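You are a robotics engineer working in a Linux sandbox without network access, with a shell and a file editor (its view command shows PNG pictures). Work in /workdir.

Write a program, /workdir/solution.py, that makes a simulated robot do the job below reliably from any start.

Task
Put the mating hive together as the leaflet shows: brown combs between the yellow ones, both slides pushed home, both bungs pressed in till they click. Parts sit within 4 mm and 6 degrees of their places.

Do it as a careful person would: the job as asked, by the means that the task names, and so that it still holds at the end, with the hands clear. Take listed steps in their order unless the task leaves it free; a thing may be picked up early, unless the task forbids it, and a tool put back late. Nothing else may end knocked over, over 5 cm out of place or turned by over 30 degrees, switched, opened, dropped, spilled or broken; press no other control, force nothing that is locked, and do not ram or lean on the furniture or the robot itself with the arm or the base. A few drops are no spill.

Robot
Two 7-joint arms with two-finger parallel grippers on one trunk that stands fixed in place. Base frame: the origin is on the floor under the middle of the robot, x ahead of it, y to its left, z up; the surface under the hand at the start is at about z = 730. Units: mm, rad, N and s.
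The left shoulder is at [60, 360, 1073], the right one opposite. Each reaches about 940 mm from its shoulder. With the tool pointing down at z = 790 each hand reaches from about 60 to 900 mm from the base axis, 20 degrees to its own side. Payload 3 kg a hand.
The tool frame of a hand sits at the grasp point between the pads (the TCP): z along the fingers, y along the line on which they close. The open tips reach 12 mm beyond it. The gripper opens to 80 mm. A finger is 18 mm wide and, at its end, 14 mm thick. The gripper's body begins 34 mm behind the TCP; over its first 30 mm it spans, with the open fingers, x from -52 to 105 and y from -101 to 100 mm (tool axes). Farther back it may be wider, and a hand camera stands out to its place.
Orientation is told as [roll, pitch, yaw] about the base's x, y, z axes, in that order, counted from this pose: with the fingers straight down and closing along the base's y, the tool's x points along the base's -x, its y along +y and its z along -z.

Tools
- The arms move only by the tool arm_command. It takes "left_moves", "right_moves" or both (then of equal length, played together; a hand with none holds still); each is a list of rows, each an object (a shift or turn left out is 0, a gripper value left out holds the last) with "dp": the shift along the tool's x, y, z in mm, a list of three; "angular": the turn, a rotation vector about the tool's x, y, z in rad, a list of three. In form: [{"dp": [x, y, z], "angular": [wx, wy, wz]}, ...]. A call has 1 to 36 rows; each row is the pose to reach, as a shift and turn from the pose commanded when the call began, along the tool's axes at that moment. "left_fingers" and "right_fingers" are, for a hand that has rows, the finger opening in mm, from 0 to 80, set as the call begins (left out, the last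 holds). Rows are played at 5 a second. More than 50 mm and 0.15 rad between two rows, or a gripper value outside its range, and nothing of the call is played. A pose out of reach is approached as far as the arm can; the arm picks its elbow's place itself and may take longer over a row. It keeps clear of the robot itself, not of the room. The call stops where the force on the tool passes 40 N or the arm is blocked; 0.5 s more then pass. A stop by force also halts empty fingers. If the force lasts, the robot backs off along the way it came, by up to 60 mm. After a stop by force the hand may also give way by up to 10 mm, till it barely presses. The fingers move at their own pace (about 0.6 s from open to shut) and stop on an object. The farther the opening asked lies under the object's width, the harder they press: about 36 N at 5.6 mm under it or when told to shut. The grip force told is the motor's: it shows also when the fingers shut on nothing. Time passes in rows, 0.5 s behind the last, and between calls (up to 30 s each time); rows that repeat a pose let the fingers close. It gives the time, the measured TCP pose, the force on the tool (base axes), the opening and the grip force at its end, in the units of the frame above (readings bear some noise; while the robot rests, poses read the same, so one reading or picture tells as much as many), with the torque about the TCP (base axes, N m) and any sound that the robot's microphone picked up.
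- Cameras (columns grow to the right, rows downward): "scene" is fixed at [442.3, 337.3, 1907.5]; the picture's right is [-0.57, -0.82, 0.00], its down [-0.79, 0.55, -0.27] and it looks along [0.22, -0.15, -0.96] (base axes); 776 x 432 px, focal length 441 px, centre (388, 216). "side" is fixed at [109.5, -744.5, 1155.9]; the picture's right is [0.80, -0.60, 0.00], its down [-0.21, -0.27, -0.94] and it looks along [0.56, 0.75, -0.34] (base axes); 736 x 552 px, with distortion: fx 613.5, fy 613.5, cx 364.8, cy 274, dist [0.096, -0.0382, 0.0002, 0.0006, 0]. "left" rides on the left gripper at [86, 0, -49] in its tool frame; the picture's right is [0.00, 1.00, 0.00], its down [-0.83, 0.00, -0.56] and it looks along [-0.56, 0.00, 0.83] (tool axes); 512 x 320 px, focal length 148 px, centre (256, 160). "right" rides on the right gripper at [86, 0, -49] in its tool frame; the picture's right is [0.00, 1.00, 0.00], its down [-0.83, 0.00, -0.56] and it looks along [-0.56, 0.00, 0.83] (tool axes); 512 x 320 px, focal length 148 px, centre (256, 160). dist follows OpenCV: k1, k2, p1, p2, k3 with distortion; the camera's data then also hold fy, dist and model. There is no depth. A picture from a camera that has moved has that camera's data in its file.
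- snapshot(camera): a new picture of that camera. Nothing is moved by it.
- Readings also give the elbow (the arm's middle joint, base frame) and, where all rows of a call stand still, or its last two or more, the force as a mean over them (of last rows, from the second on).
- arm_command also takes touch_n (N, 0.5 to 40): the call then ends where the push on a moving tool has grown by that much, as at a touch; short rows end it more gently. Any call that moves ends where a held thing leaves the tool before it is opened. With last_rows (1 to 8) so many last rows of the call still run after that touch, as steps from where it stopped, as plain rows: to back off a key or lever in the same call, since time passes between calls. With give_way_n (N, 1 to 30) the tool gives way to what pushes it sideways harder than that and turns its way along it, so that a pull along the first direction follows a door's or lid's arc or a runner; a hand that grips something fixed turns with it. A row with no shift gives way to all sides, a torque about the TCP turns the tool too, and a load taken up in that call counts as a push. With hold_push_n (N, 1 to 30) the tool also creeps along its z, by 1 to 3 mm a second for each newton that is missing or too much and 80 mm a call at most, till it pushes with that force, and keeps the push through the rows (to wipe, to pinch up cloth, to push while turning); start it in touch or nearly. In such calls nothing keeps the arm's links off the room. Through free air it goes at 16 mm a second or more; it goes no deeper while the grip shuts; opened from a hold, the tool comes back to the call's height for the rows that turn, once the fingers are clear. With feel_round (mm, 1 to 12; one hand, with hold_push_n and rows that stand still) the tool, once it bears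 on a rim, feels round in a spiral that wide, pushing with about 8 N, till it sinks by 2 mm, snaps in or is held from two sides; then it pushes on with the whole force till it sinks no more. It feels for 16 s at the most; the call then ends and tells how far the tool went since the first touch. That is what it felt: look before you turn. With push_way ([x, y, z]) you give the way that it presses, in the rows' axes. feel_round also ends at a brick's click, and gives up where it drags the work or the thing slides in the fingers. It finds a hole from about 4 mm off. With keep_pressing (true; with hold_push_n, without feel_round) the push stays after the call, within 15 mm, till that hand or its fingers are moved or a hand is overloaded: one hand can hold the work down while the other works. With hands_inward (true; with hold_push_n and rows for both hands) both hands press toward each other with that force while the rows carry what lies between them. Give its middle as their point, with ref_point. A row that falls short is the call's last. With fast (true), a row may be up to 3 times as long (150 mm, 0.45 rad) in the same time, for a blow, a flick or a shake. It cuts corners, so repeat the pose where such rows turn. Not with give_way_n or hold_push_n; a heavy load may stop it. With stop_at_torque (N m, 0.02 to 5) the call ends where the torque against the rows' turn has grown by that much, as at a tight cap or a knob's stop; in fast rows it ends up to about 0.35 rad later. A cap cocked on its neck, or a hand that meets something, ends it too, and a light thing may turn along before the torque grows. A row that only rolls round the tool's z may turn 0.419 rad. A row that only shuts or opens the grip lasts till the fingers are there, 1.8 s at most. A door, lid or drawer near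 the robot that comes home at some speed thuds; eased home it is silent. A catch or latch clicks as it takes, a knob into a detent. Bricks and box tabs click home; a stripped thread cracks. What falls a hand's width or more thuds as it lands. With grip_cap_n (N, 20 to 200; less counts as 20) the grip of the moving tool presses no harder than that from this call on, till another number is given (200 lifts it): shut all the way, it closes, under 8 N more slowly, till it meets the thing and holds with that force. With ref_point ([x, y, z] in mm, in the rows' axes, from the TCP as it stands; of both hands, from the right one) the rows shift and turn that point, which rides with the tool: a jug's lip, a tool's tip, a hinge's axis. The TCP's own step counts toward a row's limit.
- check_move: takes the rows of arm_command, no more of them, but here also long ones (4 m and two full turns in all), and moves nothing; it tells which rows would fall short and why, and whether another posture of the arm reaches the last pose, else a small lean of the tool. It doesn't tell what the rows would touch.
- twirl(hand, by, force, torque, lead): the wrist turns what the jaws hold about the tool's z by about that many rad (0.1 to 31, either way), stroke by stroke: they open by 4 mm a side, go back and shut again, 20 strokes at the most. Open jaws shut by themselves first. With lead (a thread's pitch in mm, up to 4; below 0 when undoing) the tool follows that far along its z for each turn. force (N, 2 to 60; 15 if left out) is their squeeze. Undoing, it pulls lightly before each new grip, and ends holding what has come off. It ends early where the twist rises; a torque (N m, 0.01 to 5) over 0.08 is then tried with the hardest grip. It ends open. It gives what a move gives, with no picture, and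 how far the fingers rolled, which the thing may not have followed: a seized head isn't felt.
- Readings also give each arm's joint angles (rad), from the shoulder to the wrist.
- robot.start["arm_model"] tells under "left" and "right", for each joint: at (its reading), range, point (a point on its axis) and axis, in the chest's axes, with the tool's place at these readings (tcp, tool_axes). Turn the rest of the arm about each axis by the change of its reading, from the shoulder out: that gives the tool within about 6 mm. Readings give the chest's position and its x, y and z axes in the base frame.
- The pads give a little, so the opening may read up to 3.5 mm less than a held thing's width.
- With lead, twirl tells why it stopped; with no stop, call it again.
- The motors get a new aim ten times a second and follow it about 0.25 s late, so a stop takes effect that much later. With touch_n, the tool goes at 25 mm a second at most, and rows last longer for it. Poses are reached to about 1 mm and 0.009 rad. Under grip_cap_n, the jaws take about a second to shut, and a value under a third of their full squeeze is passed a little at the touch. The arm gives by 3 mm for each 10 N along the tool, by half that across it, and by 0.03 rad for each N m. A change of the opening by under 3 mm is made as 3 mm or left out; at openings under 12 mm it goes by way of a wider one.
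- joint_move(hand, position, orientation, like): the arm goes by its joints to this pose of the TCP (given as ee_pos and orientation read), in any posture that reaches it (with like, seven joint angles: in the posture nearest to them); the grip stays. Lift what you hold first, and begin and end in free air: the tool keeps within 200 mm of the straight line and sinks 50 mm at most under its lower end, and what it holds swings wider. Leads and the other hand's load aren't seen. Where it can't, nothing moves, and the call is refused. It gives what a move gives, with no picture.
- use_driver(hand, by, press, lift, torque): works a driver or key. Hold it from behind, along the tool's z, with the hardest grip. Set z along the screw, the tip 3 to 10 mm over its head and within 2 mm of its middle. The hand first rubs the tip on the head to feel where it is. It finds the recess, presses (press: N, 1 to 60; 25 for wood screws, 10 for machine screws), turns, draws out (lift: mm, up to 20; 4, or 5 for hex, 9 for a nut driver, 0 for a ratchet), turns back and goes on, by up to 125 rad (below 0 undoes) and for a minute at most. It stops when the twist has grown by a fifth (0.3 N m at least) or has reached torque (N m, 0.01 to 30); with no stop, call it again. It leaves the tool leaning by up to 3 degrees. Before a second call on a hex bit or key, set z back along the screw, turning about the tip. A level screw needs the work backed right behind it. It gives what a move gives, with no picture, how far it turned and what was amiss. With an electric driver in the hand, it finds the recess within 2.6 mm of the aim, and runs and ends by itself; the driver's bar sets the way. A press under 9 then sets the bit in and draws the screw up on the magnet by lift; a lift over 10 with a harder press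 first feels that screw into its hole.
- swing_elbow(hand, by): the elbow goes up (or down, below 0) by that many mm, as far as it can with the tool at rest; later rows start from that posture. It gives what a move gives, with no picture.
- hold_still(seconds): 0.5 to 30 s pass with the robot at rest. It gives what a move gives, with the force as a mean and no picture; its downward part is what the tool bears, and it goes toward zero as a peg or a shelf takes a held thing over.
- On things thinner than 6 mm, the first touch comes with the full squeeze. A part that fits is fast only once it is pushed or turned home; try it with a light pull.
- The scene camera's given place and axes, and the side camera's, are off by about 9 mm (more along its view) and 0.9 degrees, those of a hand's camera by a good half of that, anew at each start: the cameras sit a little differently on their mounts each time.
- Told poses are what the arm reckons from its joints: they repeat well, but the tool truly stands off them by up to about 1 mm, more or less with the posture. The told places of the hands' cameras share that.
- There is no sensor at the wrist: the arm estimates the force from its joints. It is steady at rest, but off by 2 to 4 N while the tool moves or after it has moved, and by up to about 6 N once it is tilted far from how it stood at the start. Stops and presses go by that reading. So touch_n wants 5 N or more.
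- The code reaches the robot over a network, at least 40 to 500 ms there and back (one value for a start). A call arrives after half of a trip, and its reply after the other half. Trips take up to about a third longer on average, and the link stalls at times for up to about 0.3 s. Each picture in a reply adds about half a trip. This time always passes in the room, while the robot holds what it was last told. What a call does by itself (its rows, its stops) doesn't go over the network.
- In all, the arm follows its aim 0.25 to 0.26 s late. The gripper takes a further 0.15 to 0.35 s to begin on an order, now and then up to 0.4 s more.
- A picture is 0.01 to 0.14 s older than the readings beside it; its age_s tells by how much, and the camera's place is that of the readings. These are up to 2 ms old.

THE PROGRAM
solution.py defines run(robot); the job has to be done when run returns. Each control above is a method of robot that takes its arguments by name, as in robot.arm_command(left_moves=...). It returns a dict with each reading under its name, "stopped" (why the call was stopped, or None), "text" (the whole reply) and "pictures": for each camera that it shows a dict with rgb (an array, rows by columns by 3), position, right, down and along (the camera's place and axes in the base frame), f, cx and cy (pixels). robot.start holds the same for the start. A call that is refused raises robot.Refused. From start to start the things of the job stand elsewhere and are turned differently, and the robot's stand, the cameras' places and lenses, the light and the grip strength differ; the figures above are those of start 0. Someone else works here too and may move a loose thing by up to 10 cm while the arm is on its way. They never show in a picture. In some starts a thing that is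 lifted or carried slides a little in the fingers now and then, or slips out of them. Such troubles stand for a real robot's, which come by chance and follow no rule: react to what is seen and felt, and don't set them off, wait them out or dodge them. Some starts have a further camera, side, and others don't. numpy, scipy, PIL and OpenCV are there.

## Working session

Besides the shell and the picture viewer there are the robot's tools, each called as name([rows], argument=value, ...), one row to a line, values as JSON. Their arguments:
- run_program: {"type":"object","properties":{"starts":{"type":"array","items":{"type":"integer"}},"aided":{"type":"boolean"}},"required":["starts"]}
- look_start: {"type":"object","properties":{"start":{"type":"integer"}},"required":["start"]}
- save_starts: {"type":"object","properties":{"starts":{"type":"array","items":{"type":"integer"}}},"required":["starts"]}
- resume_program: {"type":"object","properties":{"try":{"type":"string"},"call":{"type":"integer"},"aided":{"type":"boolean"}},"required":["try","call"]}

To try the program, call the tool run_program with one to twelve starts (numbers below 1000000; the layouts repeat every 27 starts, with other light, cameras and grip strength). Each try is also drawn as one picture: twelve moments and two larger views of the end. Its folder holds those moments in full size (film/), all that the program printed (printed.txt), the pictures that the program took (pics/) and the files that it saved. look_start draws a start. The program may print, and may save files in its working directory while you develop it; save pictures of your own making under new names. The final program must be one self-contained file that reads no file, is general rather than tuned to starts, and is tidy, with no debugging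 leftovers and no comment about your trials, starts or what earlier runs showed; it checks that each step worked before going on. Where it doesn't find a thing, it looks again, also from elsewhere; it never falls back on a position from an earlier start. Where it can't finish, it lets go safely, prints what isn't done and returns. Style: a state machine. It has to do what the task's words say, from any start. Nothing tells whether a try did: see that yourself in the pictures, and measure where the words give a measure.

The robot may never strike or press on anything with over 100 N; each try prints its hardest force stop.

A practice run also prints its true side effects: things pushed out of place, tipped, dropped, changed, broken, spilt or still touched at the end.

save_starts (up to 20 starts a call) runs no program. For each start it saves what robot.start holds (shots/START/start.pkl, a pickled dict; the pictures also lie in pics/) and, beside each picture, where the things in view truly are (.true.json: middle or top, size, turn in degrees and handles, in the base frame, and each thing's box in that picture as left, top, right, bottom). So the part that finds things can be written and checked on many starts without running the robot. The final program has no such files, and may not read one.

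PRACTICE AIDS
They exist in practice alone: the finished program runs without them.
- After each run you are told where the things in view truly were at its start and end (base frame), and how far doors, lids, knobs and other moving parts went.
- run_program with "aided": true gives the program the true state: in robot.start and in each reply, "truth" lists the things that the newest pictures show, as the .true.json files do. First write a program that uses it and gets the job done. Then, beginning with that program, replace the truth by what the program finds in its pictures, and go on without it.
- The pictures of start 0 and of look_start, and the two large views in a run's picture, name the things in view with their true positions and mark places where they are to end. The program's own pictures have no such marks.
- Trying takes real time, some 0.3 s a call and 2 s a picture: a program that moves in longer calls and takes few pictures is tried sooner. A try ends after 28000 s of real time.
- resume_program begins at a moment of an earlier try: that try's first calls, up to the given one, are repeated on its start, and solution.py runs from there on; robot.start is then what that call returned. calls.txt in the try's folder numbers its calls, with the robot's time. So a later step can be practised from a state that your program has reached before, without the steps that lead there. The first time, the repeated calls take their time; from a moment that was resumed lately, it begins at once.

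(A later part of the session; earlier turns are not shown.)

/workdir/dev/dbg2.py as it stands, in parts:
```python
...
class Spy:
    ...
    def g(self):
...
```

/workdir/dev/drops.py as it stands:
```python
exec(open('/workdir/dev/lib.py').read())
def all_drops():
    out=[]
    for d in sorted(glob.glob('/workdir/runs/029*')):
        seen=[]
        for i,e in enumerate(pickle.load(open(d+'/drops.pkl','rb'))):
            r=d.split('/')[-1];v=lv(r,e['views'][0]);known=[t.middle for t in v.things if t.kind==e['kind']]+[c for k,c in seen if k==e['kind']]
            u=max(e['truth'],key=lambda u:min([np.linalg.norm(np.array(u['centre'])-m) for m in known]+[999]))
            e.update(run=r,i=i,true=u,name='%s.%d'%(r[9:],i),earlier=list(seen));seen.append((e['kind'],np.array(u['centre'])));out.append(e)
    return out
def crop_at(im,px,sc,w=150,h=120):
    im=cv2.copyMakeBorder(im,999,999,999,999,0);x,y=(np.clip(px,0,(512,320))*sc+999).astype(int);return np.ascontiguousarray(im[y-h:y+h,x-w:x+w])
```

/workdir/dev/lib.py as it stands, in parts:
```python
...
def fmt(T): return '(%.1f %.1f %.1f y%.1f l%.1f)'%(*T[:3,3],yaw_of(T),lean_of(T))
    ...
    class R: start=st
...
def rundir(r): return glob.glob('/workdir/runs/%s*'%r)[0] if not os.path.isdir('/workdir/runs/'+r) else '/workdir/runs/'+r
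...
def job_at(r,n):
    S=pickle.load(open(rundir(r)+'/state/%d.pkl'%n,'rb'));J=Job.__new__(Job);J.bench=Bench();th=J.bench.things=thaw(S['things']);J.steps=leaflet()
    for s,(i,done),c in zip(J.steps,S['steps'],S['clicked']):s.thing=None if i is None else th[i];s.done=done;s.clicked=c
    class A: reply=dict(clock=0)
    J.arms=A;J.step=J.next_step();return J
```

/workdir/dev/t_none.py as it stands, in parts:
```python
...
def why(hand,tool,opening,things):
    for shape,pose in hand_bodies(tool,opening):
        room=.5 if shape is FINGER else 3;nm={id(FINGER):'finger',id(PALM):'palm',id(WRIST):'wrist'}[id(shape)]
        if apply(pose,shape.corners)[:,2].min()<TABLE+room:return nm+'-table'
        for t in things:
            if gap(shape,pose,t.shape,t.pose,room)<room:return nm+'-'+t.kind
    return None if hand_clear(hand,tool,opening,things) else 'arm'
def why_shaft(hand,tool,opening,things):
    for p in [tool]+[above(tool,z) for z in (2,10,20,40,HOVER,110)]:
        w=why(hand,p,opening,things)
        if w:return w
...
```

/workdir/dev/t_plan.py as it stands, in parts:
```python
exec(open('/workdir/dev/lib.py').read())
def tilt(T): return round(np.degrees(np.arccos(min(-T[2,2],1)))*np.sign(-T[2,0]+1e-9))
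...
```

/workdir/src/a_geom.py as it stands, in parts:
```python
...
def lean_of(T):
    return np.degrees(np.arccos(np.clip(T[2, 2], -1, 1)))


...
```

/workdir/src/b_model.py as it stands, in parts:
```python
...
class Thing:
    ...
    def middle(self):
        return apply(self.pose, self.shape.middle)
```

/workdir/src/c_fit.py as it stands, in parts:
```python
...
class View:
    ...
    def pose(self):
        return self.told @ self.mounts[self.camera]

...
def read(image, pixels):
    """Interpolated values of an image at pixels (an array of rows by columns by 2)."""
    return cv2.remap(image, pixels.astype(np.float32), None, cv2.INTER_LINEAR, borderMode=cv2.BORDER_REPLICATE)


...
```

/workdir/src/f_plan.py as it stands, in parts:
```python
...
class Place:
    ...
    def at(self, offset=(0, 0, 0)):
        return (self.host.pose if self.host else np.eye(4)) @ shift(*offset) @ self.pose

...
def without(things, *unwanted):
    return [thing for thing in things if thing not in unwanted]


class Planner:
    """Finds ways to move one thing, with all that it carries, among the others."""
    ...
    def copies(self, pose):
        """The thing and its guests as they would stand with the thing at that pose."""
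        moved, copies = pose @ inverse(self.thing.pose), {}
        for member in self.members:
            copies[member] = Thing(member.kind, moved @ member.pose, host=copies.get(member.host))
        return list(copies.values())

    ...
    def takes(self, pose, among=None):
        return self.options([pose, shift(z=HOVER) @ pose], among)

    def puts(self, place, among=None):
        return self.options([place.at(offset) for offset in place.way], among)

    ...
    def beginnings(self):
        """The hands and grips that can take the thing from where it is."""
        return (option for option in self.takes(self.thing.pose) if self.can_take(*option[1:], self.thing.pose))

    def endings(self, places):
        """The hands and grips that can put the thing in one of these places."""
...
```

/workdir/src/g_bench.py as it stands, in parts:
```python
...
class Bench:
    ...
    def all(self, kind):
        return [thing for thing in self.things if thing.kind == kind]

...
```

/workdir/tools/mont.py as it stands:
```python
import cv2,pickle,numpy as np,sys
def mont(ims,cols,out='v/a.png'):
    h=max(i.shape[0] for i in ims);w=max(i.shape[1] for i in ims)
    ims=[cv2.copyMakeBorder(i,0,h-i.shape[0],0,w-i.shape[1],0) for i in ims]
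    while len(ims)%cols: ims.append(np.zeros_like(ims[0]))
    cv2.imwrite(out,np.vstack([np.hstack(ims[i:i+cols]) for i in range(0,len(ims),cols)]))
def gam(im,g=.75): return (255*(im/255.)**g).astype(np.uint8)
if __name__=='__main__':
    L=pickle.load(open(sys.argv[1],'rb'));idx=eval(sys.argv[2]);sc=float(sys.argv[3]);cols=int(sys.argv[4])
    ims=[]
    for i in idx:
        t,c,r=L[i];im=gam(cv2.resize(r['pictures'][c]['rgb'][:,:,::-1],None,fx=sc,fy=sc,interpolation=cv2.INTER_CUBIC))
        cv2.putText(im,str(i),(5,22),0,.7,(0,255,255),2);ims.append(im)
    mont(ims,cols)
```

```bash
cd /workdir && cat src/h_job.py src/z_run.py
```

```text
# ---------------------------------------------------------- the state machine

# Poses of the left hand (x, y, z, yaw, tilt), mirrored for the right one: two rounds of the bench, and out of the way.
TOURS = ([(600, 300, 1080, 0, -15), (690, 170, 1060, -35, -5), (790, 300, 1050, 0, 3), (700, 400, 1050, -90, -15),
          (690, 500, 1060, 30, -8)],
         [(640, 110, 1040, 0, -12), (770, 130, 1050, -40, 12), (700, 280, 1040, 40, -10), (780, 430, 1050, 10, 5),
          (620, 450, 1040, -30, -18)])
PARKING = (490, 400, 1060, -50, 15)
PATIENCE = 8  # Setbacks in one step.
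MOST_MOVES = 20  # Plans for one step.
TIME_LIMIT = 2400
NUDGES = np.array([(0, 0), (0, 0), (1, 0), (-1, 0), (0, 1), (0, -1), (1.5, 1.5), (-1.5, 1.5), (-1.5, -1.5), (1.5, -1.5)])
PLAY = {"floor": 2.0, "feeder": 1.5, "roof": 1.6}


def vantage(hand, x, y, z, yaw, tilt):
    return tool_pose(x, y * SIDE[hand], z, yaw * SIDE[hand], tilt)


class State(Enum):
    SURVEY = auto()
    CHOOSE = auto()
    PLAN = auto()
    APPROACH = auto()
    GRIP = auto()
    DRAG = auto()
    PULL = auto()
    CARRY = auto()
    INSERT = auto()
    RELEASE = auto()
    PUSH = auto()
    CHECK = auto()
    REVIEW = auto()
    RECOVER = auto()
    SEARCH = auto()
    FINISH = auto()
    END = auto()


class Job:
    """Each state is a method of the same name that gives the next state."""

    def __init__(self, robot):
        self.arms, self.bench, self.steps = Arms(robot), Bench(), leaflet()
        self.step, self.move, self.origin, self.lost, self.likely = self.steps[0], None, None, None, []
        self.reviews, self.tours = ["crown", "roof", None], 0

    def run(self, state=State.SURVEY):
        while state is not State.END:
            try:
                state = getattr(self, state.name.lower())()
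            except (Trouble, Lost, self.arms.robot.Refused) as setback:
                print(f"{self.step.name}: {setback}")
                self.step.setbacks += 1
                self.lost = getattr(setback, "thing", None)
                hopeless = self.step.setbacks > PATIENCE + 3 * bool(self.bench.held)
                state = State.END if state is State.FINISH else State.FINISH if hopeless else State.RECOVER

    # Helpers

    def go(self, hand, end, opening, **options):
        """Takes a hand, with what it holds, to a pose by a clear route."""
        arms = self.arms
        load = self.bench.held if self.bench.held and self.bench.held.hand == hand else None
        if max(apart(arms.tool(hand), end)) < 1.5 and (load or abs(arms.opening(hand) - opening) < 3):
            return
        path = route(hand, arms.tool(hand), end, max(opening, arms.opening(hand)), self.bench.standing, load)
        if path is None:
            raise Trouble("no clear route")
        arms.travel(hand, *path, fingers=None if load else opening, **options)

    def park(self, hand):
        self.go(hand, vantage(hand, *PARKING), 80)
        if self.arms.wound_up(hand):
            self.arms.unwind(hand)

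    def reach(self, hand, end, opening):
        """Takes an empty hand to its next work, with the other one out of the way."""
        self.park(OTHER[hand])
        if self.arms.wound_up(hand):
            self.park(hand)
        self.go(hand, end, opening)

    def rise(self, hand, height=HOVER):
        tool = self.arms.tool(hand)
        self.arms.travel(hand, above(tool, 2), above(tool, 25), within_reach(hand, above(tool, height)), pace=15)

    def look(self):
        return [self.arms.snapshot(hand) for hand in HANDS]

    def tour(self):
        """Views of the whole bench from the free hands, from other places than the last time."""
        views, held = [], self.bench.held
        hands = without(HANDS, held and held.hand)
        for hand in hands:
            self.park(hand)
        if held:
            self.withdraw()
            self.go(held.hand, shift(z=40) @ vantage(held.hand, *PARKING), 0, pace=25, spin=5)
        for hand in hands:
            for spot in TOURS[self.tours % 2]:
                self.go(hand, vantage(hand, *spot), 80)
                views.append(self.arms.snapshot(hand))
            self.park(hand)
        self.tours += 1
        return views

    def circle(self, spot, height):
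        """Views of one spot from all round it, from that height over it or as low as there is room."""
        hand, views = "left" if spot[1] > 0 else "right", []
        for twist_angle in (70, -10, -90, -170):
            turned = Posture(hand, tool_pose(max(spot[0], 560), *spot[1:])).twisted(twist_angle)
            ends = (within_reach(hand, turned @ shift(z / 3, 0, -z)) for z in range(int(height), 400, 15))
            self.reach(hand, next(end for end in ends if hand_clear(hand, end, 80, self.bench.standing, 20)), 80)
            views.append(self.arms.snapshot(hand))
        return views

    def hunt(self, thing):
        """Looks from all round for a part that may have fallen over, and again from close by if it is tiny."""
        views = self.circle(np.r_[thing.middle[:2], TABLE], 200 + thing.shape.radius)
        found = self.bench.find_again(thing, views, 200, self.likely, fallen=True)
        if found and thing.kind == "bung":
            return self.bench.find_again(thing, self.circle(thing.middle, 60), 40, self.likely, fallen=True)
        return found

    def holding(self, offset):
        """The tool pose that has the held thing at that offset from its place."""
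        return self.move.place.at(offset) @ inverse(self.move.thing.pose)

    def watch(self, margin=0.22):
        """Measures the thing in hand and its host in the same pictures; gives how far out of its place it is."""
        thing, hand, _, place, _ = self.move
        views = self.look()
        self.bench.measure_held(thing, views, margin)
        if place.host:
            self.bench.measure(place.host, views, (5, 3, 2))
        return place.miss(self.arms.tool(hand) @ thing.pose)[0]

    def align(self, offset):
        for _ in range(3):
            self.arms.travel(self.move.hand, self.holding(offset), pace=5, touch_n=9)
            self.watch()
            if max(apart(self.arms.aims[self.move.hand], self.holding(offset))) < 0.8:
                break

    def thread(self, first, last, aside):
        """Takes the thing in hand past a catch, trying a little to each side if it snags."""
        thing, hand, _, place, _ = self.move
        level = thing.kind == "floor"  # Its thin edge is stroked down over the slot till it finds it.
        across, stroke = (np.array([UP, 0 * UP]), 2.5 * UP) if level else (np.eye(3)[:2], 0 * UP)
        marks = ((first + 4, 1), (0.8 * first + 0.2 * last, 1), (0.2 * first + 0.8 * last, -1), (last, 0))
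        for nudge in NUDGES[:4 if level else None] @ across * PLAY.get(thing.kind, 1.0):
            offsets = [place.outward * out + stroke * share + aside + nudge for out, share in marks]
            self.align(offsets[0])
            touched = self.arms.move(hand, *map(self.holding, offsets), pace=1.5, touch_n=8)
            if touched:
                self.check_grip()
                self.arms.travel(hand, shift(*place.host.pose[:3, :3] @ place.outward * 3) @ self.arms.tool(hand), pace=2)
            if self.watch(0.1 if touched else 0.22) < last + 2.5 and not touched:
                return
        raise Trouble("it doesn't go in")

    def check_grip(self):
        if self.arms.opening(self.move.hand) < self.move.grip.width / 2:
            raise Trouble("the fingers are empty")

    def withdraw(self):
        """Eases the thing in hand out of where it is."""
        thing, hand = self.move[:2]
        tool, way = self.arms.tool(hand), 22 * UP
        if thing.kind == "floor":
            slot = self.steps[0].places(self.bench.all("body")[0])[0]
            out, aside = slot.miss(tool @ thing.pose)
            if -5 < out < 134 and np.linalg.norm(aside) < 7:
                way = slot.host.pose[:3, :3] @ slot.outward * (136 - out)
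        self.arms.travel(hand, shift(*way) @ tool, pace=5)

    def let_go(self, thing, opening, host=None):
        hand = thing.hand
        self.bench.hand_over(thing, self.arms.tool(hand) @ thing.pose, host=host)
        self.arms.fingers(hand, opening)

    def next_step(self):
        return next((step for step in self.steps if not step.done), None)

    # States

    def survey(self):
        wanted, views = Counter(step.kind for step in self.steps) + Counter(["body"]), []
        for _ in range(3):
            views += self.tour()
            self.bench.things = identify(views[-20:])
            missing = wanted - Counter(thing.kind for thing in self.bench.things)
            if not missing:
                return State.CHOOSE
        print("Not found:", ", ".join(missing))
        return State.FINISH

    def choose(self):
        step = self.next_step()
        if self.reviews and self.reviews[0] == (step and step.kind):
            return State.REVIEW
        self.step = step or self.step
        return State.PLAN if step else State.FINISH

    def plan(self):
        step, things = self.step, self.bench.things
        step.plans += 1
        if step.setbacks > PATIENCE or step.plans > MOST_MOVES or self.arms.reply["clock"] > TIME_LIMIT:
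            return State.FINISH
        parts = [step.thing] if step.thing else without(self.bench.all(step.kind), *(other.thing for other in self.steps))
        body, places = self.bench.all("body")[0], step.places(self.bench.all(step.host)[0])
        planners = [Planner(part, things) for part in sorted(parts, key=lambda part: (bool(part.host), part.rests))]
        ideas = [lambda: step.entered() and step.pushes < 3 and planners[0].push(step.place()),
                 lambda: step.kind == "grid" and Stands(body, things).better(step, parts[0], 1.5),
                 *(partial(planner.direct if planner.thing.host else planner.find, places) for planner in planners),
                 lambda: step.entered() and planners[0].push(step.place()),
                 lambda: planners[0].thing.host and planners[0].find(places),
                 lambda: (step.entered() or not step.thing) and Stands(body, things).better(step, planners[0].thing),
                 lambda: planners[0].make_room(places)]
        self.move = next(filter(None, (idea() for idea in ideas)), None)
        if self.move is None and max(step.misses()) < 7:
            print(f"{step.name}: it may be a little off its place, but can't be reached to mend that")
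            step.accept()
            return State.CHOOSE
        if self.move is None:
            step.setbacks += 2
            raise Trouble("no way to do it")
        return {Transfer: State.APPROACH, Pull: State.PULL, Push: State.PUSH}[type(self.move)]

    def approach(self):
        thing, hand, grip, _, _ = self.move
        planned = thing.pose
        self.reach(hand, above(planned @ grip.pose, HOVER), grip.opening)
        self.bench.locate(thing, self.look())
        return State.PLAN if max(apart(planned, thing.pose)) > 5 else State.GRIP

    def grip(self):
        thing, hand, grip, place, track = self.move
        arms = self.arms
        arms.travel(hand, above(thing.pose @ grip.pose, 28), pace=15)
        self.bench.locate(thing, [arms.snapshot(hand)], (4, 2))
        tool = thing.pose @ grip.pose
        arms.move(hand, above(tool, 28), above(tool, 2), tool, pace=3, touch_n=9)
        if max(apart(arms.tool(hand), tool)) > 2.5 or abs(arms.fingers(hand, 0) - grip.width) > 4:
            thing.failed_grips.append((hand, grip))
            raise Trouble("the fingers didn't get hold of the part")
        if track:
            return State.DRAG
        self.origin = place if thing.host and thing.host.kind in ("body", "crown") else present_place(thing)
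        self.bench.hand_over(thing, gripped(inverse(arms.tool(hand)) @ thing.pose, grip), hand)
        return State.CARRY

    def drag(self):
        thing, hand, grip, _, track = self.move
        # Scraping over the bench would shake the floor slide out, so once that is in the body is lifted a little.
        lift, tools = shift(z=12 if self.steps[0].thing else 2), [pose @ grip.pose for pose in track]
        try:
            self.arms.travel(hand, lift @ self.arms.tool(hand), *(lift @ tool for tool in tools), pace=10, spin=2.5)
            self.arms.travel(hand, tools[-1], pace=3)
        finally:
            reached = self.arms.tool(hand) @ inverse(grip.pose)
            self.bench.relocate(thing, on_table(*reached[:2, 3], yaw_of(reached)))
        self.arms.fingers(hand, grip.opening)
        self.rise(hand)
        self.bench.measure(thing, self.look(), (10, 6, 3, 2))
        return State.PLAN

    def pull(self):
        thing, hand, press, way = self.move
        planned = thing.pose
        self.reach(hand, above(press, HOVER), 0)
        self.bench.measure(thing, self.look())
        if max(apart(planned, thing.pose)) > 5:
            return State.PLAN
        press = thing.pose @ inverse(planned) @ press
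        self.arms.travel(hand, press, pace=12)
        if not self.arms.move(hand, shift(z=-12) @ press, pace=1.2, touch_n=7):
            raise Lost(thing)
        start = self.arms.tool(hand)
        self.arms.move(hand, shift(*way) @ start, pace=6, hold_push_n=12, push_way=(start[:3, :3].T @ -UP).tolist())
        along = apply(inverse(thing.pose), press[:3, 3])[0]
        before = thing.pose
        for _ in range(8):
            thing.pose = towed(thing.pose, along, (self.arms.tool(hand) - start)[:3, 3] / 8)
        self.rise(hand)
        self.bench.measure(thing, self.look(), (12, 6, 3, 2), [between(before, thing.pose, share) for share in (0, 0.5)])
        return State.PLAN

    def carry(self):
        thing, hand, grip, place, _ = self.move
        self.withdraw()
        self.go(hand, self.holding(place.way[0]), grip.width, pace=25, spin=5)
        return State.INSERT

    def insert(self):
        thing, hand, grip, place, _ = self.move
        arms, end = self.arms, place.way[-1] @ place.outward
        out = self.watch(margin=0)
        if place.catches:
            before = place.outward * (place.catches[0][0] + 4)
            arms.travel(hand, *map(self.holding, [*place.way[:-1][:2], before]), pace=5, touch_n=9)
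        for first, out in place.catches:
            # The roof has to pass the crown board, which may lie a little off the body, before it meets the body.
            crown = thing.kind == "roof" and first > 15 and next(step for step in self.steps if step.kind == "crown")
            self.thread(first, out, crown.place().miss(crown.thing.pose)[1] if crown else 0)
        if out > end + 9:
            arms.travel(hand, self.holding(place.outward * (end + 6)), pace=5, touch_n=10)
        firm = thing.kind == "gate" and bool(place.host)
        arms.move(hand, self.holding(place.outward * (end or (-8 if firm else -1.5))), pace=1.2, touch_n=16 if firm else 7)
        self.check_grip()
        return State.RELEASE

    def release(self):
        thing, hand, grip, place, _ = self.move
        self.let_go(thing, letting_go(thing, grip, place), place.host)
        if not place.host:
            thing.pose, thing.rests = place.settled, place is not self.origin or lean_of(place.pose) < 1
        elif place.host.kind == self.step.host:
            self.step.thing, self.step.pushes = thing, 0
        self.rise(hand, 45)
        return State.PLAN if self.step.entered() else State.CHECK

    def push(self):
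        thing, hand, poke = self.move
        step, arms, place = self.step, self.arms, self.step.place()

        def tool(out):
            return place.host.pose @ shift(*place.outward * out) @ poke

        self.reach(hand, above(tool(max(step.misses()[0], 0) + 9), 45), 0)
        self.bench.locate(thing, self.look(), place=place)
        if step.seated():
            step.accept()
            return State.CHOOSE
        if not step.entered():
            raise Trouble("it isn't in its way in")
        start, clicks = tool(max(step.misses()[0], 0) + 9), arms.clicks
        step.pushes += 1
        arms.travel(hand, above(start, 45), above(start, 2), start, pace=5, touch_n=9)
        if thing.kind == "floor":
            arms.move(hand, tool(-3), pace=2, touch_n=12)
        else:
            for depth, pace in ((5, 2), (10, 2), (15, 2), (20, 2), (30, 1 + step.pushes * 2)):
                if arms.move(hand, tool(-depth), pace=pace) or arms.clicks > clicks:
                    break
            step.clicked |= arms.clicks > clicks
        arms.travel(hand, tool(9), above(tool(9), 45), pace=8, fingers=None)
        thing.pose = place.host.pose @ place.pose
        return State.CHECK

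    def check(self):
        thing, step = self.move.thing, self.step
        if not (thing.host and thing.host.kind == step.host):
            self.bench.locate(thing, self.look(), (8, 5, 3, 2))
            return State.PLAN
        views = self.look()
        self.bench.locate(thing, views, place=step.place())
        if not step.seated():
            self.rise(self.move.hand, 50)
            self.bench.locate(thing, views + self.look(), place=step.place())
        if not step.seated():
            raise Trouble("it isn't home")
        step.accept()
        return State.CHOOSE

    def review(self):
        """Looks over all that is done before it is covered, and at the end."""
        body = self.bench.all("body")[0]
        covered = {"crown": (), "roof": ("grid", "feeder", "comb", "foundation"),
                   None: ("grid", "feeder", "comb", "foundation", "crown", "bung")}[self.reviews.pop(0)]
        x, y, _ = apply(body.pose, [0, -25 - 20 * len(covered) / 4, 0])
        hand = "left" if y > 20 else "right"
        self.reach(hand, within_reach(hand, tool_pose(x, y, TABLE + 235, yaw_of(body.pose) + 90, 5)), 80)
        views = self.look()
        for step in self.steps:
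            if step.done and step.kind not in covered:
                self.bench.locate(step.thing, views, place=step.place())
                if step.seated(0.7):
                    step.accept()
                else:
                    step.done, step.pushes = False, 0
        return State.CHOOSE

    def recover(self):
        arms, held = self.arms, self.bench.held
        self.likely = []
        if held and arms.fingers(held.hand, 0) < self.move.grip.width / 2:
            self.let_go(held, 30)
            self.lost, self.likely = held, [self.origin, self.move.place]
        elif held and not self.lost and (self.step.setbacks % 2 == 0 or self.step.setbacks > PATIENCE):
            held.failed_grips.append((held.hand, self.move.grip))
            self.move = self.move._replace(place=self.origin)
        for hand in without(HANDS, self.bench.held and self.bench.held.hand):
            if arms.tool(hand)[2, 3] < TABLE + 230:
                if isinstance(self.move, Transfer) and 2 < arms.opening(hand) < self.move.grip.opening - 3:
                    arms.fingers(hand, min(arms.opening(hand) + 8, self.move.grip.opening))
                self.rise(hand)
        if self.bench.held and arms.wound_up(held.hand):
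            self.withdraw()
            self.rise(held.hand, max(TABLE + 300 - arms.tool(held.hand)[2, 3], 30))
            arms.unwind(held.hand)
        if self.bench.held:
            return State.SEARCH if self.lost else State.CARRY
        return State.SEARCH if self.lost or self.step.setbacks % 2 == 0 else State.CHOOSE

    def search(self):
        """Looks for a lost thing from here, then from all round it; failing that, looks at everything again."""
        lost, bench, dropped = self.lost, self.bench, bool(self.likely)
        may_lie = lost and lost.kind in PARTS and not bench.held
        if not (lost and not dropped and bench.find_again(lost, self.look(), 170, least=0.5) or may_lie and self.hunt(lost)):
            views = self.tour()
            for thing in [thing for thing in bench.standing if not thing.host and thing is not lost]:
                try:
                    bench.measure(thing, nearest_views(views, thing, 5))
                except Lost:
                    bench.find_again(thing, views, 170)
            if lost and not bench.find_again(lost, views, 450, self.likely, fallen=may_lie):
                raise Lost(lost)
        for step in self.steps:
            step.done = step.done and step.seated(0.7)
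        return State.CARRY if bench.held else State.CHOOSE

    def finish(self):
        for step in self.steps:
            if not step.done:
                print("Not done:", step.name)
        held = self.bench.held
        if held:
            hand, tool = held.hand, self.arms.tool(held.hand)
            lowest = apply(tool @ held.pose, held.shape.corners)[:, 2].min()
            self.arms.move(hand, shift(z=TABLE - lowest) @ tool, pace=4, touch_n=7)
            self.let_go(held, self.move.grip.opening)
            self.rise(hand)
        for hand in HANDS:
            self.park(hand)
        return State.END


def run(robot):
    Job(robot).run()
```

```bash
cd /workdir && cat dev/dbg2.py dev/p5.py dev/t_none.py dev/ed.py; cat dev/sd dev/sm dev/lg dev/tr
```

```text
# ---- development harness
import re,sys,pickle,time,json,os,traceback
KIND={'hive body':'body','floor slide':'floor','entrance slide':'gate','queen grid':'grid','syrup feeder':'feeder','foundation frame':'foundation','comb frame':'comb','crown board':'crown','hive roof':'roof','cork bung':'bung','slotted block':'block','frame rack':'rack'}
class D: n=0;log=[];truth=[];job=None;clock=0;base=0;last={}
def fmt(T): return '(%.1f %.1f %.1f y%.1f l%.1f)'%(*T[:3,3],yaw_of(T),lean_of(T))
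def freeze(things): return [(t.kind,t.pose,t.rests,things.index(t.host) if t.host in things else None,t.hand) for t in things]
def thaw(L):
    th=[Thing(k,p,r) for k,p,r,_,_ in L]
    for t,e in zip(th,L): t.host=None if e[3] is None else th[e[3]];t.hand=e[4]
    return th
class Spy:
    def __init__(s,robot): s.r=robot;s.start=robot.start;s.Refused=robot.Refused
    def __getattr__(s,name):
        def call(**k):
            if D.n>CFG.get('calls',1300) or D.clock>CFG.get("clock",2800) or time.process_time()>2000: raise SystemError('WATCHDOG')
            D.n+=1;r=getattr(s.r,name)(**k);D.clock=r.get('clock',D.clock)
            L=r.get('truth');L=L['things'] if isinstance(L,dict) else L
            if name=='snapshot' and L:
                if D.last.get('n')!=D.n-1:D.truth=[]
                D.truth+=[t for t in L if t not in D.truth];D.last['n']=D.n
            if name=='arm_command':
                h='left' if 'left_moves' in k else 'right'
                ex=[l[:170] for l in r['text'].splitlines() if not l.startswith(('stops so far','left_','right_','clock','chest','left j','right j')) and l.strip()];ex=[re.sub('the force on the tool changed by as much.*','TOUCH',l) for l in ex]
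                o={a:b for a,b in k.items() if 'moves' not in a and a!='push_way'}
                print('     #%d %.0fs %s %dr %s %s F%s op%.1f'%(D.n,D.clock,h[0],len(k[h+'_moves']),o or '',r[h+'_ee_pos'],r[h+'_wrist_force'],r[h+'_opening']),ex or '','q%.1f,%.1f'%tuple(r[h+'_joint angles'][0:3:2]) if abs(r[h+'_joint angles'][2])>1 else '')
            elif name!='snapshot':print('     #%d NOTE'%D.n,name,r[k['hand']+'_joint angles'],r['stopped'])
            return r
        return call
_snap=Arms.snapshot
def snapshot(self,camera):
    v=_snap(self,camera)
    e=dict(camera=camera,told=v.told,f=v.f,centre=v.centre,tools=v.tools,openings=v.openings,rgb=v.raw,mounts=dict(v.mounts),clock=D.clock,call=D.n,truth=list(D.truth),things=freeze(D.job.bench.things))
    os.makedirs('views',exist_ok=True);pickle.dump(e,open('views/%d.pkl'%D.n,'wb'));v.n=D.n
    return v
Arms.snapshot=snapshot
_vi=View.__init__
def vi(self,camera,picture,*a):
    _vi(self,camera,picture,*a);self.raw=picture['rgb']
View.__init__=vi
def versus(t,pose):
    m=apply(pose,t.shape.middle);c=[u for u in D.truth if KIND.get(u['name'])==t.kind]
    if not c:return ''
    u=min(c,key=lambda u:np.linalg.norm(m-u['centre']))
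    return 'err%s yaw%d/%d tilt%d'%((m-u['centre']).round(1),yaw_of(pose),u['yaw'],u['tilt'])
def spy_measure(name):
    f=getattr(Bench,name)
    def measure(self,t,views,*a,**k):
        b=t.pose
        try: return f(self,t,views,*a,**k)
        finally:
            d=apply(t.pose,t.shape.middle)-apply(b,t.shape.middle)
            print('   see v%s %s%s m%.2f w%.2f n%d g%.1f d%s %.1fdeg %s'%([v.n for v in views][-2:],t.kind,'(held)'*bool(t.hand),t.match,t.weakest,t.seen,t.grain,d.round(1),apart(b,t.pose)[1],versus(t,views[0].place(t))))
    setattr(Bench,name,measure)
spy_measure('measure');spy_measure('measure_held')
def wrap_state(st):
    f=getattr(Job,st.name.lower())
    def g(self):
        D.tr=getattr(D,'tr',0)+1
        if D.tr>900 or self.step.setbacks>CFG.get('sb',4): raise SystemError('WATCHDOG')
        print('%s [%s] #%d %.0fs cpu%.0f'%(st.name,self.step.name,D.n,D.clock,time.process_time()))
        if st is State.PLAN or st is State.CHOOSE:
            th=self.bench.things;os.makedirs('state',exist_ok=True)
            pickle.dump(dict(things=freeze(th),steps=[(th.index(s.thing) if s.thing in th else None,s.done) for s in self.steps],clicked=[s.clicked for s in self.steps],reviews=list(self.reviews),mounts=dict(self.arms.mounts)),open('state/%d.pkl'%D.n,'wb'))
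            if st is State.PLAN and CFG.get('stop')==self.step.name and self.next_step() is self.step:return State.END
        if st is State.RECOVER:
            self.arms.snapshot('scene');D.truth=D.truth[:];print('   TRUE',[(KIND.get(u['name']),u['centre'],u['yaw'],u['tilt']) for u in D.truth if KIND.get(u['name'],'') in(self.step.kind,self.lost and self.lost.kind)])
        r=f(self)
        if st is State.PLAN and isinstance(self.move,Transfer):
            m=self.move;print('   plan',m.thing.kind,m.hand,fmt(m.thing.pose),'->',fmt(m.place.at()),'grip',m.grip.pose[:3,3].round(),'tilt %.0f'%(180-lean_of(m.place.at()@m.grip.pose)))
        if st is State.SEARCH and self.lost:print('   found',self.lost.kind,fmt(self.lost.pose),'m%.2f w%.2f'%(self.lost.match,self.lost.weakest),versus(self.lost,self.lost.pose))
        if st is State.SURVEY:
            for t in self.bench.things:print('   ',t.kind,fmt(t.pose),'m%.2f w%.2f p%.2f'%(t.match,t.weakest,t.paint),versus(t,t.pose))
        return r
    setattr(Job,st.name.lower(),g)
for _s in State:
    if _s is not State.END:wrap_state(_s)
_sd=Step.seated
def seated(self,*a):
    r=_sd(self,*a);print('   miss %s out %.1f aside %.1f deg %.1f'%(self.kind,*self.misses()),r);return r
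Step.seated=seated
def run(robot):
    sys.stdout=open('log.txt','w',buffering=1);np.set_printoptions(suppress=True,linewidth=200)
    job=D.job=Job(Spy(robot));state=State.SURVEY
    if CFG.get('resume') and robot.start['clock']>1:
        d,n=CFG['resume'];D.n=n;S=pickle.load(open('/workdir/%s/state/%d.pkl'%(d,n),'rb'))
        th=job.bench.things=thaw(S['things']);job.arms.mounts.update(S['mounts']);state=State.CHOOSE
        for s,(i,done),c in zip(job.steps,S['steps'],S.get('clicked',[True]*13)):s.thing=None if i is None else th[i];s.done=done;s.clicked=c and s.thing is not None
        job.reviews=S.get('reviews',job.reviews)
    try: job.run(state)
    except Exception: print(traceback.format_exc())

# ---- experiment: deliberate drops with full recovery
import random
_carry=Job.carry
DROPPED=Counter()
def carry(self):
    thing,hand,grip,place,_=self.move;arms=self.arms
    if not place.host or place.host.kind not in('body','crown') or DROPPED[self.step.name] or not any(self.step.name.startswith(n) for n in CFG['drop']): return _carry(self)
    DROPPED[self.step.name]+=1
    self.withdraw()
    path=route(hand,arms.tool(hand),self.holding(place.way[0]),grip.width,self.bench.standing,thing)
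    rows=paced(arms.aims[hand],path,25,5);k=min(random.randint(*CFG.get('rows',(5,13))),len(rows)-2)
    arms.play(hand,rows[:k-1]);arms.play(hand,rows[k-1:k+1],fingers=min(grip.width+25,80))
    print('DROP',thing.kind,k,len(rows),apply(arms.tool(hand)@thing.pose,thing.shape.middle).round())
    raise Trouble('dropped on purpose')
Job.carry=carry
_plan=Job.plan;_finish=Job.finish
def finish(self):
    if self.next_step() and not self.bench.held and self.step.kind not in('floor','crown','roof'):
        print('GIVEN UP',self.step.name);self.step.done=True;self.reviews=[];self.step.seated=lambda *a:True
        lost=[t for t in self.bench.all(self.step.kind) if not t.host and not t.rests]
        if lost:self.bench.things.remove(lost[0])
        return State.CHOOSE
    return _finish(self)
Job.finish=finish
_choose=Job.choose
def choose(self):
    if CFG.get('skip'):self.reviews=[]
    for s in self.steps:
        if s.kind in CFG.get('skip',()): s.done=True;s.seated=lambda *a:True
    return _choose(self)
Job.choose=choose
TIME_LIMIT=5000;PATIENCE=5
exec(open('/workdir/dev/drops.py').read())
np.set_printoptions(precision=0,suppress=True,linewidth=200)
good=pickle.load(open('/workdir/dev/good.pkl','rb'))
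def case(name):
    e=next(e for e in all_drops() if e['name']==name)
    things=[t for t in lv(e['run'],e['views'][0]).things if t.kind!='floor'];t=Thing(e['kind'],good[name]);things.append(t)
    if t.kind=='bung': t.pose=min((t.pose@turn('z',a) for a in range(0,360,2)),key=lambda p:p[2,0])
    step=next(s for s in leaflet() if s.kind==t.kind);host=next(u for u in things if u.kind==step.host)
    return e,t,things,step.places(host)
def why(hand,tool,opening,things):
    for shape,pose in hand_bodies(tool,opening):
        room=.5 if shape is FINGER else 3;nm={id(FINGER):'finger',id(PALM):'palm',id(WRIST):'wrist'}[id(shape)]
        if apply(pose,shape.corners)[:,2].min()<TABLE+room:return nm+'-table'
        for t in things:
            if gap(shape,pose,t.shape,t.pose,room)<room:return nm+'-'+t.kind
    return None if hand_clear(hand,tool,opening,things) else 'arm'
def why_shaft(hand,tool,opening,things):
    for p in [tool]+[above(tool,z) for z in (2,10,20,40,HOVER,110)]:
        w=why(hand,p,opening,things)
        if w:return w
if __name__=='__main__':
  for name in sys.argv[1].split(','):
    e,t,things,places=case(name);P=Planner(t,things);R=Planner(t,things,True)
    print('==',name,t.kind,fmt(t.pose),'x-axis',t.pose[:3,0].round(2)*10,'y',t.pose[:3,1]*10,'z',t.pose[:3,2]*10)
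    for p in (P,R):print('  takes',Counter(why_shaft(h,t.pose@g.pose,g.opening,things) for c,h,g in p.takes(t.pose)))
    B=list(R.beginnings());print('  begin',[(h[0],g.width,int(180-lean_of(t.pose@g.pose)),int(180-lean_of(g.pose))) for c,h,g in B])
    if not B:continue
    for nm,rests in (('rests',list(itertools.islice(P.rests(places),36))),):
        print('  ',nm,len(rests),Counter(why_shaft(h,pl.at()@g.pose,g.opening,R.others+R.copies(pl.at())) for pl in rests for c,h,g in R.puts(pl,B)))
        E=list(R.endings(rests[:12]));print('   endings',[(h[0],g.width,int(180-lean_of(g.pose))) for c,h,g in E])
        mid=list(itertools.islice(R.rests(rests),60));print('   mid',len(mid),Counter(why_shaft(h,pl.at()@g.pose,g.opening,R.others+R.copies(pl.at())) for pl in mid for c,h,g in R.puts(pl,B)))
def edit(p,*pairs):
    p='/workdir/'+p;s=open(p).read()
    for a,b in zip(pairs[::2],pairs[1::2]):
        assert s.count(a)==1,(s.count(a),a)
        s=s.replace(a,b)
    open(p,'w').write(s)
#!/bin/bash
# summary of a drop run
for f in /workdir/runs/$1*/log.txt; do echo "== $f"; awk '/^[A-Z]+ \[/{split($0,a,"#");split(a[2],b," ");n=b[1];st=$1} /^DROP|^GIVEN|^   found|^Not done|Error|^   TRUE/{print "#" n, $0;d=1;next} /^[a-z][a-z 0-9]*: /{if($0!~/on purpose/)print "#" n, st, $0;next} /^CHOOSE/{if(p=="CHECK")d=0} /^[A-Z]+ \[/{p=$1} /^   plan/&&d{print "#" n,$0}' $f | sed "s/'//g;s/the force on the tool changed.*/TOUCH/" | cut -c1-${2:-190}; done
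#!/usr/bin/env python
import sys,glob,re
for d in sorted(glob.glob('/workdir/runs/%s*'%sys.argv[1]),key=lambda d:int(d.split('start')[1])):
    L=open(d+'/log.txt').read().splitlines();st='';out=[];last=None;end=''
    for l in L:
        m=re.match(r'([A-Z_]+) \[(.*)\] (#\d+) (\d+s)',l)
        if m:
            end=m[1]+m[3]+' '+m[4]
            if m[1]!='RECOVER':st=m[1]+m[3]
        elif re.match(r'[a-z][a-z 0-9]*: ',l):
            t=re.sub(r'the (left|right) arm stopped: (stopped in row \d+ \(\w+ hand\): )?','',l);t=re.sub('the force on the tool changed.*','TOUCH',t);t=re.sub(';.*','',t)
            key=(st.split('#')[0],t)
            if key==last: out[-1]+='+'
            else: out.append(st+' '+t)
            last=key
        elif l.startswith(('SKIP','Not done','   found','   NOTE')) or 'Error' in l: out.append(l.strip()[:110]);last=None
    print('==',d.split('/')[-1],end);[print('  ',o[:150]) for o in out[:int(sys.argv[2]) if len(sys.argv)>2 else 25]]
#!/bin/bash
# dev/lg RUN FROM [N]: log without the plain moves
awk -v n=$2 '/^[A-Z]+ \[/{split($0,a,"#");split(a[2],b," ");if(b[1]>=n)p=1} p' /workdir/runs/$1*/log.txt | grep -v "r  \[.*op[0-9.]* $\|_fingers': 80" | sed "s/'//g;s/left_//;s/right_//" | cut -c1-200 | head -${3:-100}
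#!/bin/bash
cd /workdir; export OMP_NUM_THREADS=1; (python dev/t_resc.py 0 $1 >/tmp/h0 2>&1 & python dev/t_resc.py 1 $1 >/tmp/h1 2>&1; wait); sort -k2,2 -k1,1 /tmp/h0 /tmp/h1
```

```bash
cd /workdir && cat dev/lib.py dev/t_resc.py dev/hist.py; ls runs | tail -22; df -h . | tail -1
```

```text
import sys,pickle,time,glob,json,os
sys.path.insert(0,'/workdir/tools')
for _f in sorted(glob.glob('/workdir/src/[a-y]*.py')): exec(compile(open(_f).read(),_f,'exec'))
from mont import mont,gam
def fmt(T): return '(%.1f %.1f %.1f y%.1f l%.1f)'%(*T[:3,3],yaw_of(T),lean_of(T))
KIND={'hive body':'body','floor slide':'floor','entrance slide':'gate','queen grid':'grid','syrup feeder':'feeder','foundation frame':'foundation','comb frame':'comb','crown board':'crown','hive roof':'roof','cork bung':'bung','slotted block':'block','frame rack':'rack'}
def from_truth(L):
    out=[]
    for t in L:
        if t['name'] not in KIND: continue
        k=KIND[t['name']];R=turn('z',t['yaw'])@turn('y',-t['tilt'] if k=='gate' and t['tilt']<5 else t['tilt'] if k=='grid' else 0)
        if k=='gate' and t['tilt']>5: R=turn('z',t['yaw'])@turn('y',t['tilt']*(1 if t['tilt']>80 else -1))
        out.append(Thing(k,shift(*t['centre'])@R@shift(*-SHAPES[k].middle)))
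    return out
def truth(s):
    T={}
    for f in sorted(glob.glob(f'/workdir/shots/{s%27}/pics/*.true.json')):
        for t in json.load(open(f))['things']: T[(t['name'],tuple(t['centre']))]=t
    return from_truth(T.values())
def load_views(path,keep_mounts=False):
    L=pickle.load(open(path,'rb'));m={c:np.eye(4) for c in HANDS+('scene',)};V=[]
    for e in L:
        T=e['told'];v=View(e['camera'],dict(rgb=e['rgb'],position=T[:3,3],right=T[:3,0],down=T[:3,1],along=T[:3,2],f=e['f'],cx=e['centre'][0]+.5,cy=e['centre'][1]+.5),e['mounts'] if keep_mounts else m,e['tools'],e['openings']);v.e=e;V.append(v)
    return V
def start_views(s):
    st=pickle.load(open(f'/workdir/shots/{s}/start.pkl','rb'))
    class R: start=st
    a=Arms(R)
    return [View(c,st['pictures'][c],a.mounts,{h:a.tool(h) for h in HANDS},{h:80 for h in HANDS}) for c in('left','right','scene')]
def overlay(view,groups,sc=3,crop=None):
    im=gam(cv2.resize(np.clip(view.rgb,0,255).astype('u1')[:,:,::-1],None,fx=sc,fy=sc,interpolation=cv2.INTER_CUBIC))
    allp=[]
    for g in groups:
        if g.view is not view: continue
        px=view.project(apply(view.place(g.thing),g.points))[0];w=g.pull(.8)[1]/g.trust;allp.append(px)
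        for p,a in zip(px,w): cv2.circle(im,tuple(np.round(((p+.5)*sc-.5)*16).astype(int)),12,(0,255,0) if a>.4 else (255,0,255),-1,cv2.LINE_AA,4)
    if crop and allp:
        p=np.vstack(allp);a=np.maximum(p.min(0)-crop,0)*sc;b=(p.max(0)+crop)*sc;im=im[int(a[1]):int(b[1]),int(a[0]):int(b[0])]
    return im
def draw(view,things,sc=2,crop=None):
    G=[Edges(view,t,things,2) for t in things];return overlay(view,[g for g in G if len(g.index)],sc,crop)
def thaw(L):
    th=[Thing(k,p,r) for k,p,r,_,_ in L]
    for t,e in zip(th,L): t.host=None if e[3] is None else th[e[3]];t.hand=e[4]
    return th
def rundir(r): return glob.glob('/workdir/runs/%s*'%r)[0] if not os.path.isdir('/workdir/runs/'+r) else '/workdir/runs/'+r
def lv(r,n):
    e=pickle.load(open(rundir(r)+'/views/%d.pkl'%n,'rb'));T=e['told']
    v=View(e['camera'],dict(rgb=e['rgb'],position=T[:3,3],right=T[:3,0],down=T[:3,1],along=T[:3,2],f=e['f'],cx=e['centre'][0]+.5,cy=e['centre'][1]+.5),e['mounts'],e['tools'],e['openings']);v.e=e;v.things=thaw(e['things']);v.n=n;return v
def job_at(r,n):
    S=pickle.load(open(rundir(r)+'/state/%d.pkl'%n,'rb'));J=Job.__new__(Job);J.bench=Bench();th=J.bench.things=thaw(S['things']);J.steps=leaflet()
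    for s,(i,done),c in zip(J.steps,S['steps'],S['clicked']):s.thing=None if i is None else th[i];s.done=done;s.clicked=c
    class A: reply=dict(clock=0)
    J.arms=A;J.step=J.next_step();return J
# offline: plan the way back from each dropped pose
exec(open('/workdir/dev/drops.py').read())
np.set_printoptions(precision=0,suppress=True,linewidth=200)
good=pickle.load(open('/workdir/dev/good.pkl','rb'));part=int(sys.argv[1]);only=sys.argv[2].split(',') if len(sys.argv)>2 else None
def chain(t,things,places):
    out=[]
    for _ in range(5):
        m=Planner(t,things).find(places) or Planner(t,things).make_room(places)
        if m is None: return out+['NONE(%d)'%(len(list(Planner(t,things,True).beginnings())) if t.kind in RESCUES else -1)]
        if m.thing is not t: out.append("room "+m.thing.kind);m.thing.pose=m.place.at();m.thing.host=m.place.host;continue
        out.append('%s w%.0f t%.0f>%.0f l%.0f'%(m.hand[0],m.grip.width,180-lean_of(t.pose@m.grip.pose),180-lean_of(m.place.at()@m.grip.pose),lean_of(m.place.at())))
        if m.place in places: return out+['DONE']
        t.pose=m.place.at() if m.place.host else m.place.settled;t.host=m.place.host
    return out+['LOOP']
if __name__=='__main__':
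  for n,e in enumerate([e for e in all_drops() if e['name'] in good and (not only or e['kind'] in only or e['name'] in only)]):
    if n%2!=part: continue
    things=[t for t in lv(e['run'],e['views'][0]).things if t.kind!='floor'];t=Thing(e['kind'],good[e['name']]);things.append(t)
    if t.kind=='bung': t.pose=min((t.pose@turn('z',a) for a in range(0,360,2)),key=lambda p:p[2,0])
    step=next(s for s in leaflet() if s.kind==t.kind);host=next(u for u in things if u.kind==step.host)
    t0=time.time();c=chain(t,things,step.places(host))
    print(e['name'].ljust(5),e['kind'][:5].ljust(5),np.array(e['true']['centre']),e['true']['tilt'],'%.0fs'%(time.time()-t0),' | '.join(c),flush=True)
import sys,glob,pickle
d=glob.glob('/workdir/runs/%s*'%sys.argv[1])[0];last=None
for n in sorted(int(f.split('/')[-1][:-4]) for f in glob.glob(d+'/views/*.pkl')):
    e=pickle.load(open(d+'/views/%d.pkl'%n,'rb'));L=[(u['centre'],u['yaw'],u['tilt']) for u in e['truth'] if u['name'].startswith(sys.argv[2])]
    if L and (last is None or any(all(max(abs(a-b) for a,b in zip(u[0],v[0]))>3 for v in last) for u in L)): print(n,L);last=L
027_start21
027_start5
028_start55
028_start56
028_start57
028_start61
028_start64
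028_start65
028_start69
028_start71
028_start72
028_start75
029_start16
029_start19
029_start20
029_start24
029_start4
029_start8
030_start16
030_start19
030_start4
030_start8
/dev/vda        252G  9.6G   72G  12% /
```

```bash
cd /workdir && cat > dev/t_st.py <<'E'
# why no plan at a saved state: python dev/t_st.py RUN N
exec(open('/workdir/dev/lib.py').read())
np.set_printoptions(precision=0,suppress=True,linewidth=200)
src=open('/workdir/dev/t_none.py').read();exec(src[src.index('def why('):src.index("if __name__")])
def state(r,n):
    ns=sorted(int(f.split('/')[-1][:-4]) for f in glob.glob(rundir(r)+'/state/*.pkl'));return job_at(r,min(ns,key=lambda k:abs(k-n)))
if __name__=='__main__':
    J=state(sys.argv[1],int(sys.argv[2]));things=J.bench.things;step=J.step
    t=step.thing or sorted(without(J.bench.all(step.kind),*(s.thing for s in J.steps)),key=lambda p:(bool(p.host),p.rests))[0]
    places=step.places(J.bench.all(step.host)[0]);P=Planner(t,things);R=Planner(t,things,True)
    print('==',t.kind,fmt(t.pose),t.middle,'x-axis',t.pose[:3,0].round(2)*10,'y',t.pose[:3,1]*10,'z',t.pose[:3,2]*10,t.rests)
    print([(u.kind,u.middle[:2]) for u in things if np.linalg.norm(u.middle-t.middle)<260 and u is not t])
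    for p in (P,R):print('  takes',Counter(why_shaft(h,t.pose@g.pose,g.opening,things) for c,h,g in p.takes(t.pose)))
    B=list(R.beginnings());print('  begin',[(h[0],g.width,int(180-lean_of(t.pose@g.pose)),int(180-lean_of(g.pose))) for c,h,g in B])
    rests=list(itertools.islice(P.rests(places),36))
    print('  rests',len(rests),Counter(why_shaft(h,pl.at()@g.pose,g.opening,R.others+R.copies(pl.at())) for pl in rests for c,h,g in R.puts(pl,B)))
    E=list(R.endings(rests[:12]));print('   endings',[(h[0],g.width,int(180-lean_of(g.pose))) for c,h,g in E])
    mid=list(itertools.islice(R.rests(rests),60));print('   mid',len(mid),Counter(why_shaft(h,pl.at()@g.pose,g.opening,R.others+R.copies(pl.at())) for pl in mid for c,h,g in R.puts(pl,B)))
E
export OMP_NUM_THREADS=1; python dev/t_st.py 030_start16 214; python dev/t_st.py 030_start19 185; python dev/hist.py 030_start16 syrup;  python dev/hist.py 030_start19 syrup
```

```text
== feeder (585.2 -70.3 752.1 y31.5 l89.7) [555. -31. 752.] x-axis [ 0.  0. 10.] y [ 8.  6. -1.] z [-6.  8.  0.] False
[('body', array([742.,   9.])), ('floor', array([720.,  -7.])), ('comb', array([613., 186.])), ('block', array([ 651., -205.])), ('grid', array([735., -70.]))]
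  takes Counter()
  takes Counter({'finger-feeder': 3})
  begin []
  rests 28 Counter()
   endings [('l', 8, 0), ('l', 8, 0), ('r', 8, 0), ('r', 8, 0), ('l', 8, 7), ('r', 8, 7), ('l', 8, 7), ('r', 8, 7), ('l', 8, 7), ('r', 8, 7), ('l', 8, 16), ('r', 8, 16), ('l', 8, 24), ('r', 8, 24), ('l', 8, 16), ('r', 8, 16), ('l', 8, 16), ('r', 8, 16), ('l', 8, 24), ('r', 8, 24), ('l', 8, 24), ('r', 8, 24), ('l', 8, 36), ('r', 8, 36), ('r', 8, 7), ('l', 8, 7), ('r', 8, 16), ('l', 8, 16), ('r', 8, 24), ('l', 8, 24), ('r', 8, 35), ('l', 8, 35), ('l', 8, 36), ('r', 46.2, 44), ('r', 46.2, 29), ('r', 46.2, 59), ('l', 8, 42), ('r', 46.2, 14), ('l', 46.2, 0), ('r', 46.2, 0), ('r', 46.2, 0), ('l', 46.2, 14), ('l', 8, 35), ('r', 46.2, 45), ('r', 46.2, 30), ('r', 46.2, 59), ('l', 8, 41), ('r', 46.2, 14), ('l', 46.2, 0), ('r', 46.2, 0), ('r', 46.2, 0), ('l', 46.2, 14), ('r', 8, 36), ('l', 46.2, 44), ('l', 46.2, 29), ('l', 46.2, 59), ('r', 8, 41), ('l', 46.2, 14), ('l', 46.2, 59), ('r', 46.2, 14), ('r', 8, 35), ('l', 46.2, 45), ('l', 46.2, 30), ('l', 46.2, 59), ('r', 8, 42), ('l', 46.2, 14), ('l', 46.2, 60), ('r', 46.2, 14)]
   mid 52 Counter()
== feeder (758.5 -250.5 765.6 y-5.0 l87.6) [ 757. -201.  768.] x-axis [ 3. -0.  9.] y [ 9.  0. -3.] z [-0. 10.  0.] False
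[('roof', array([ 950., -300.])), ('body', array([730.,  28.])), ('floor', array([710.,  10.])), ('block', array([ 654., -198.])), ('grid', array([730., -51.])), ('bung', array([ 590., -316.]))]
  takes Counter()
  takes Counter()
  begin []
  rests 12 Counter()
   endings [('l', 8, 0), ('l', 8, 0), ('r', 8, 0), ('r', 8, 0), ('l', 8, 7), ('l', 8, 7), ('r', 8, 7), ('r', 8, 7), ('l', 8, 7), ('r', 8, 7), ('l', 8, 7), ('r', 8, 7), ('l', 8, 16), ('l', 8, 16), ('r', 8, 16), ('r', 8, 16), ('l', 8, 24), ('r', 8, 24), ('l', 8, 16), ('r', 8, 16), ('l', 8, 16), ('r', 8, 16), ('l', 8, 24), ('r', 8, 24), ('l', 8, 24), ('r', 8, 24), ('l', 8, 36), ('r', 8, 36), ('l', 8, 24), ('r', 8, 24), ('r', 8, 35), ('l', 8, 35), ('l', 46.2, 44), ('l', 46.2, 59), ('r', 8, 41), ('l', 46.2, 59), ('l', 46.2, 45), ('l', 46.2, 59), ('r', 8, 42), ('l', 46.2, 60), ('r', 8, 35), ('l', 8, 35), ('r', 46.2, 59), ('l', 8, 42), ('l', 8, 36), ('r', 8, 36), ('r', 46.2, 59), ('l', 8, 41), ('r', 46.2, 44), ('r', 46.2, 59), ('r', 46.2, 45), ('r', 46.2, 60)]
   mid 13 Counter()
4 [([587.0, -341.0, 779.0], -92.0, 0)]
203 [([556.0, -30.0, 753.0], 37.0, 89)]
4 [([694.0, -345.0, 779.0], -98.0, 0)]
174 [([751.0, -203.0, 771.0], -2.0, 89)]
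179 [([757.0, -202.0, 768.0], -3.0, 89)]
511 [([761.0, -199.0, 767.0], -2.0, 89)]
524 [([763.0, -193.0, 766.0], -3.0, 89)]
```

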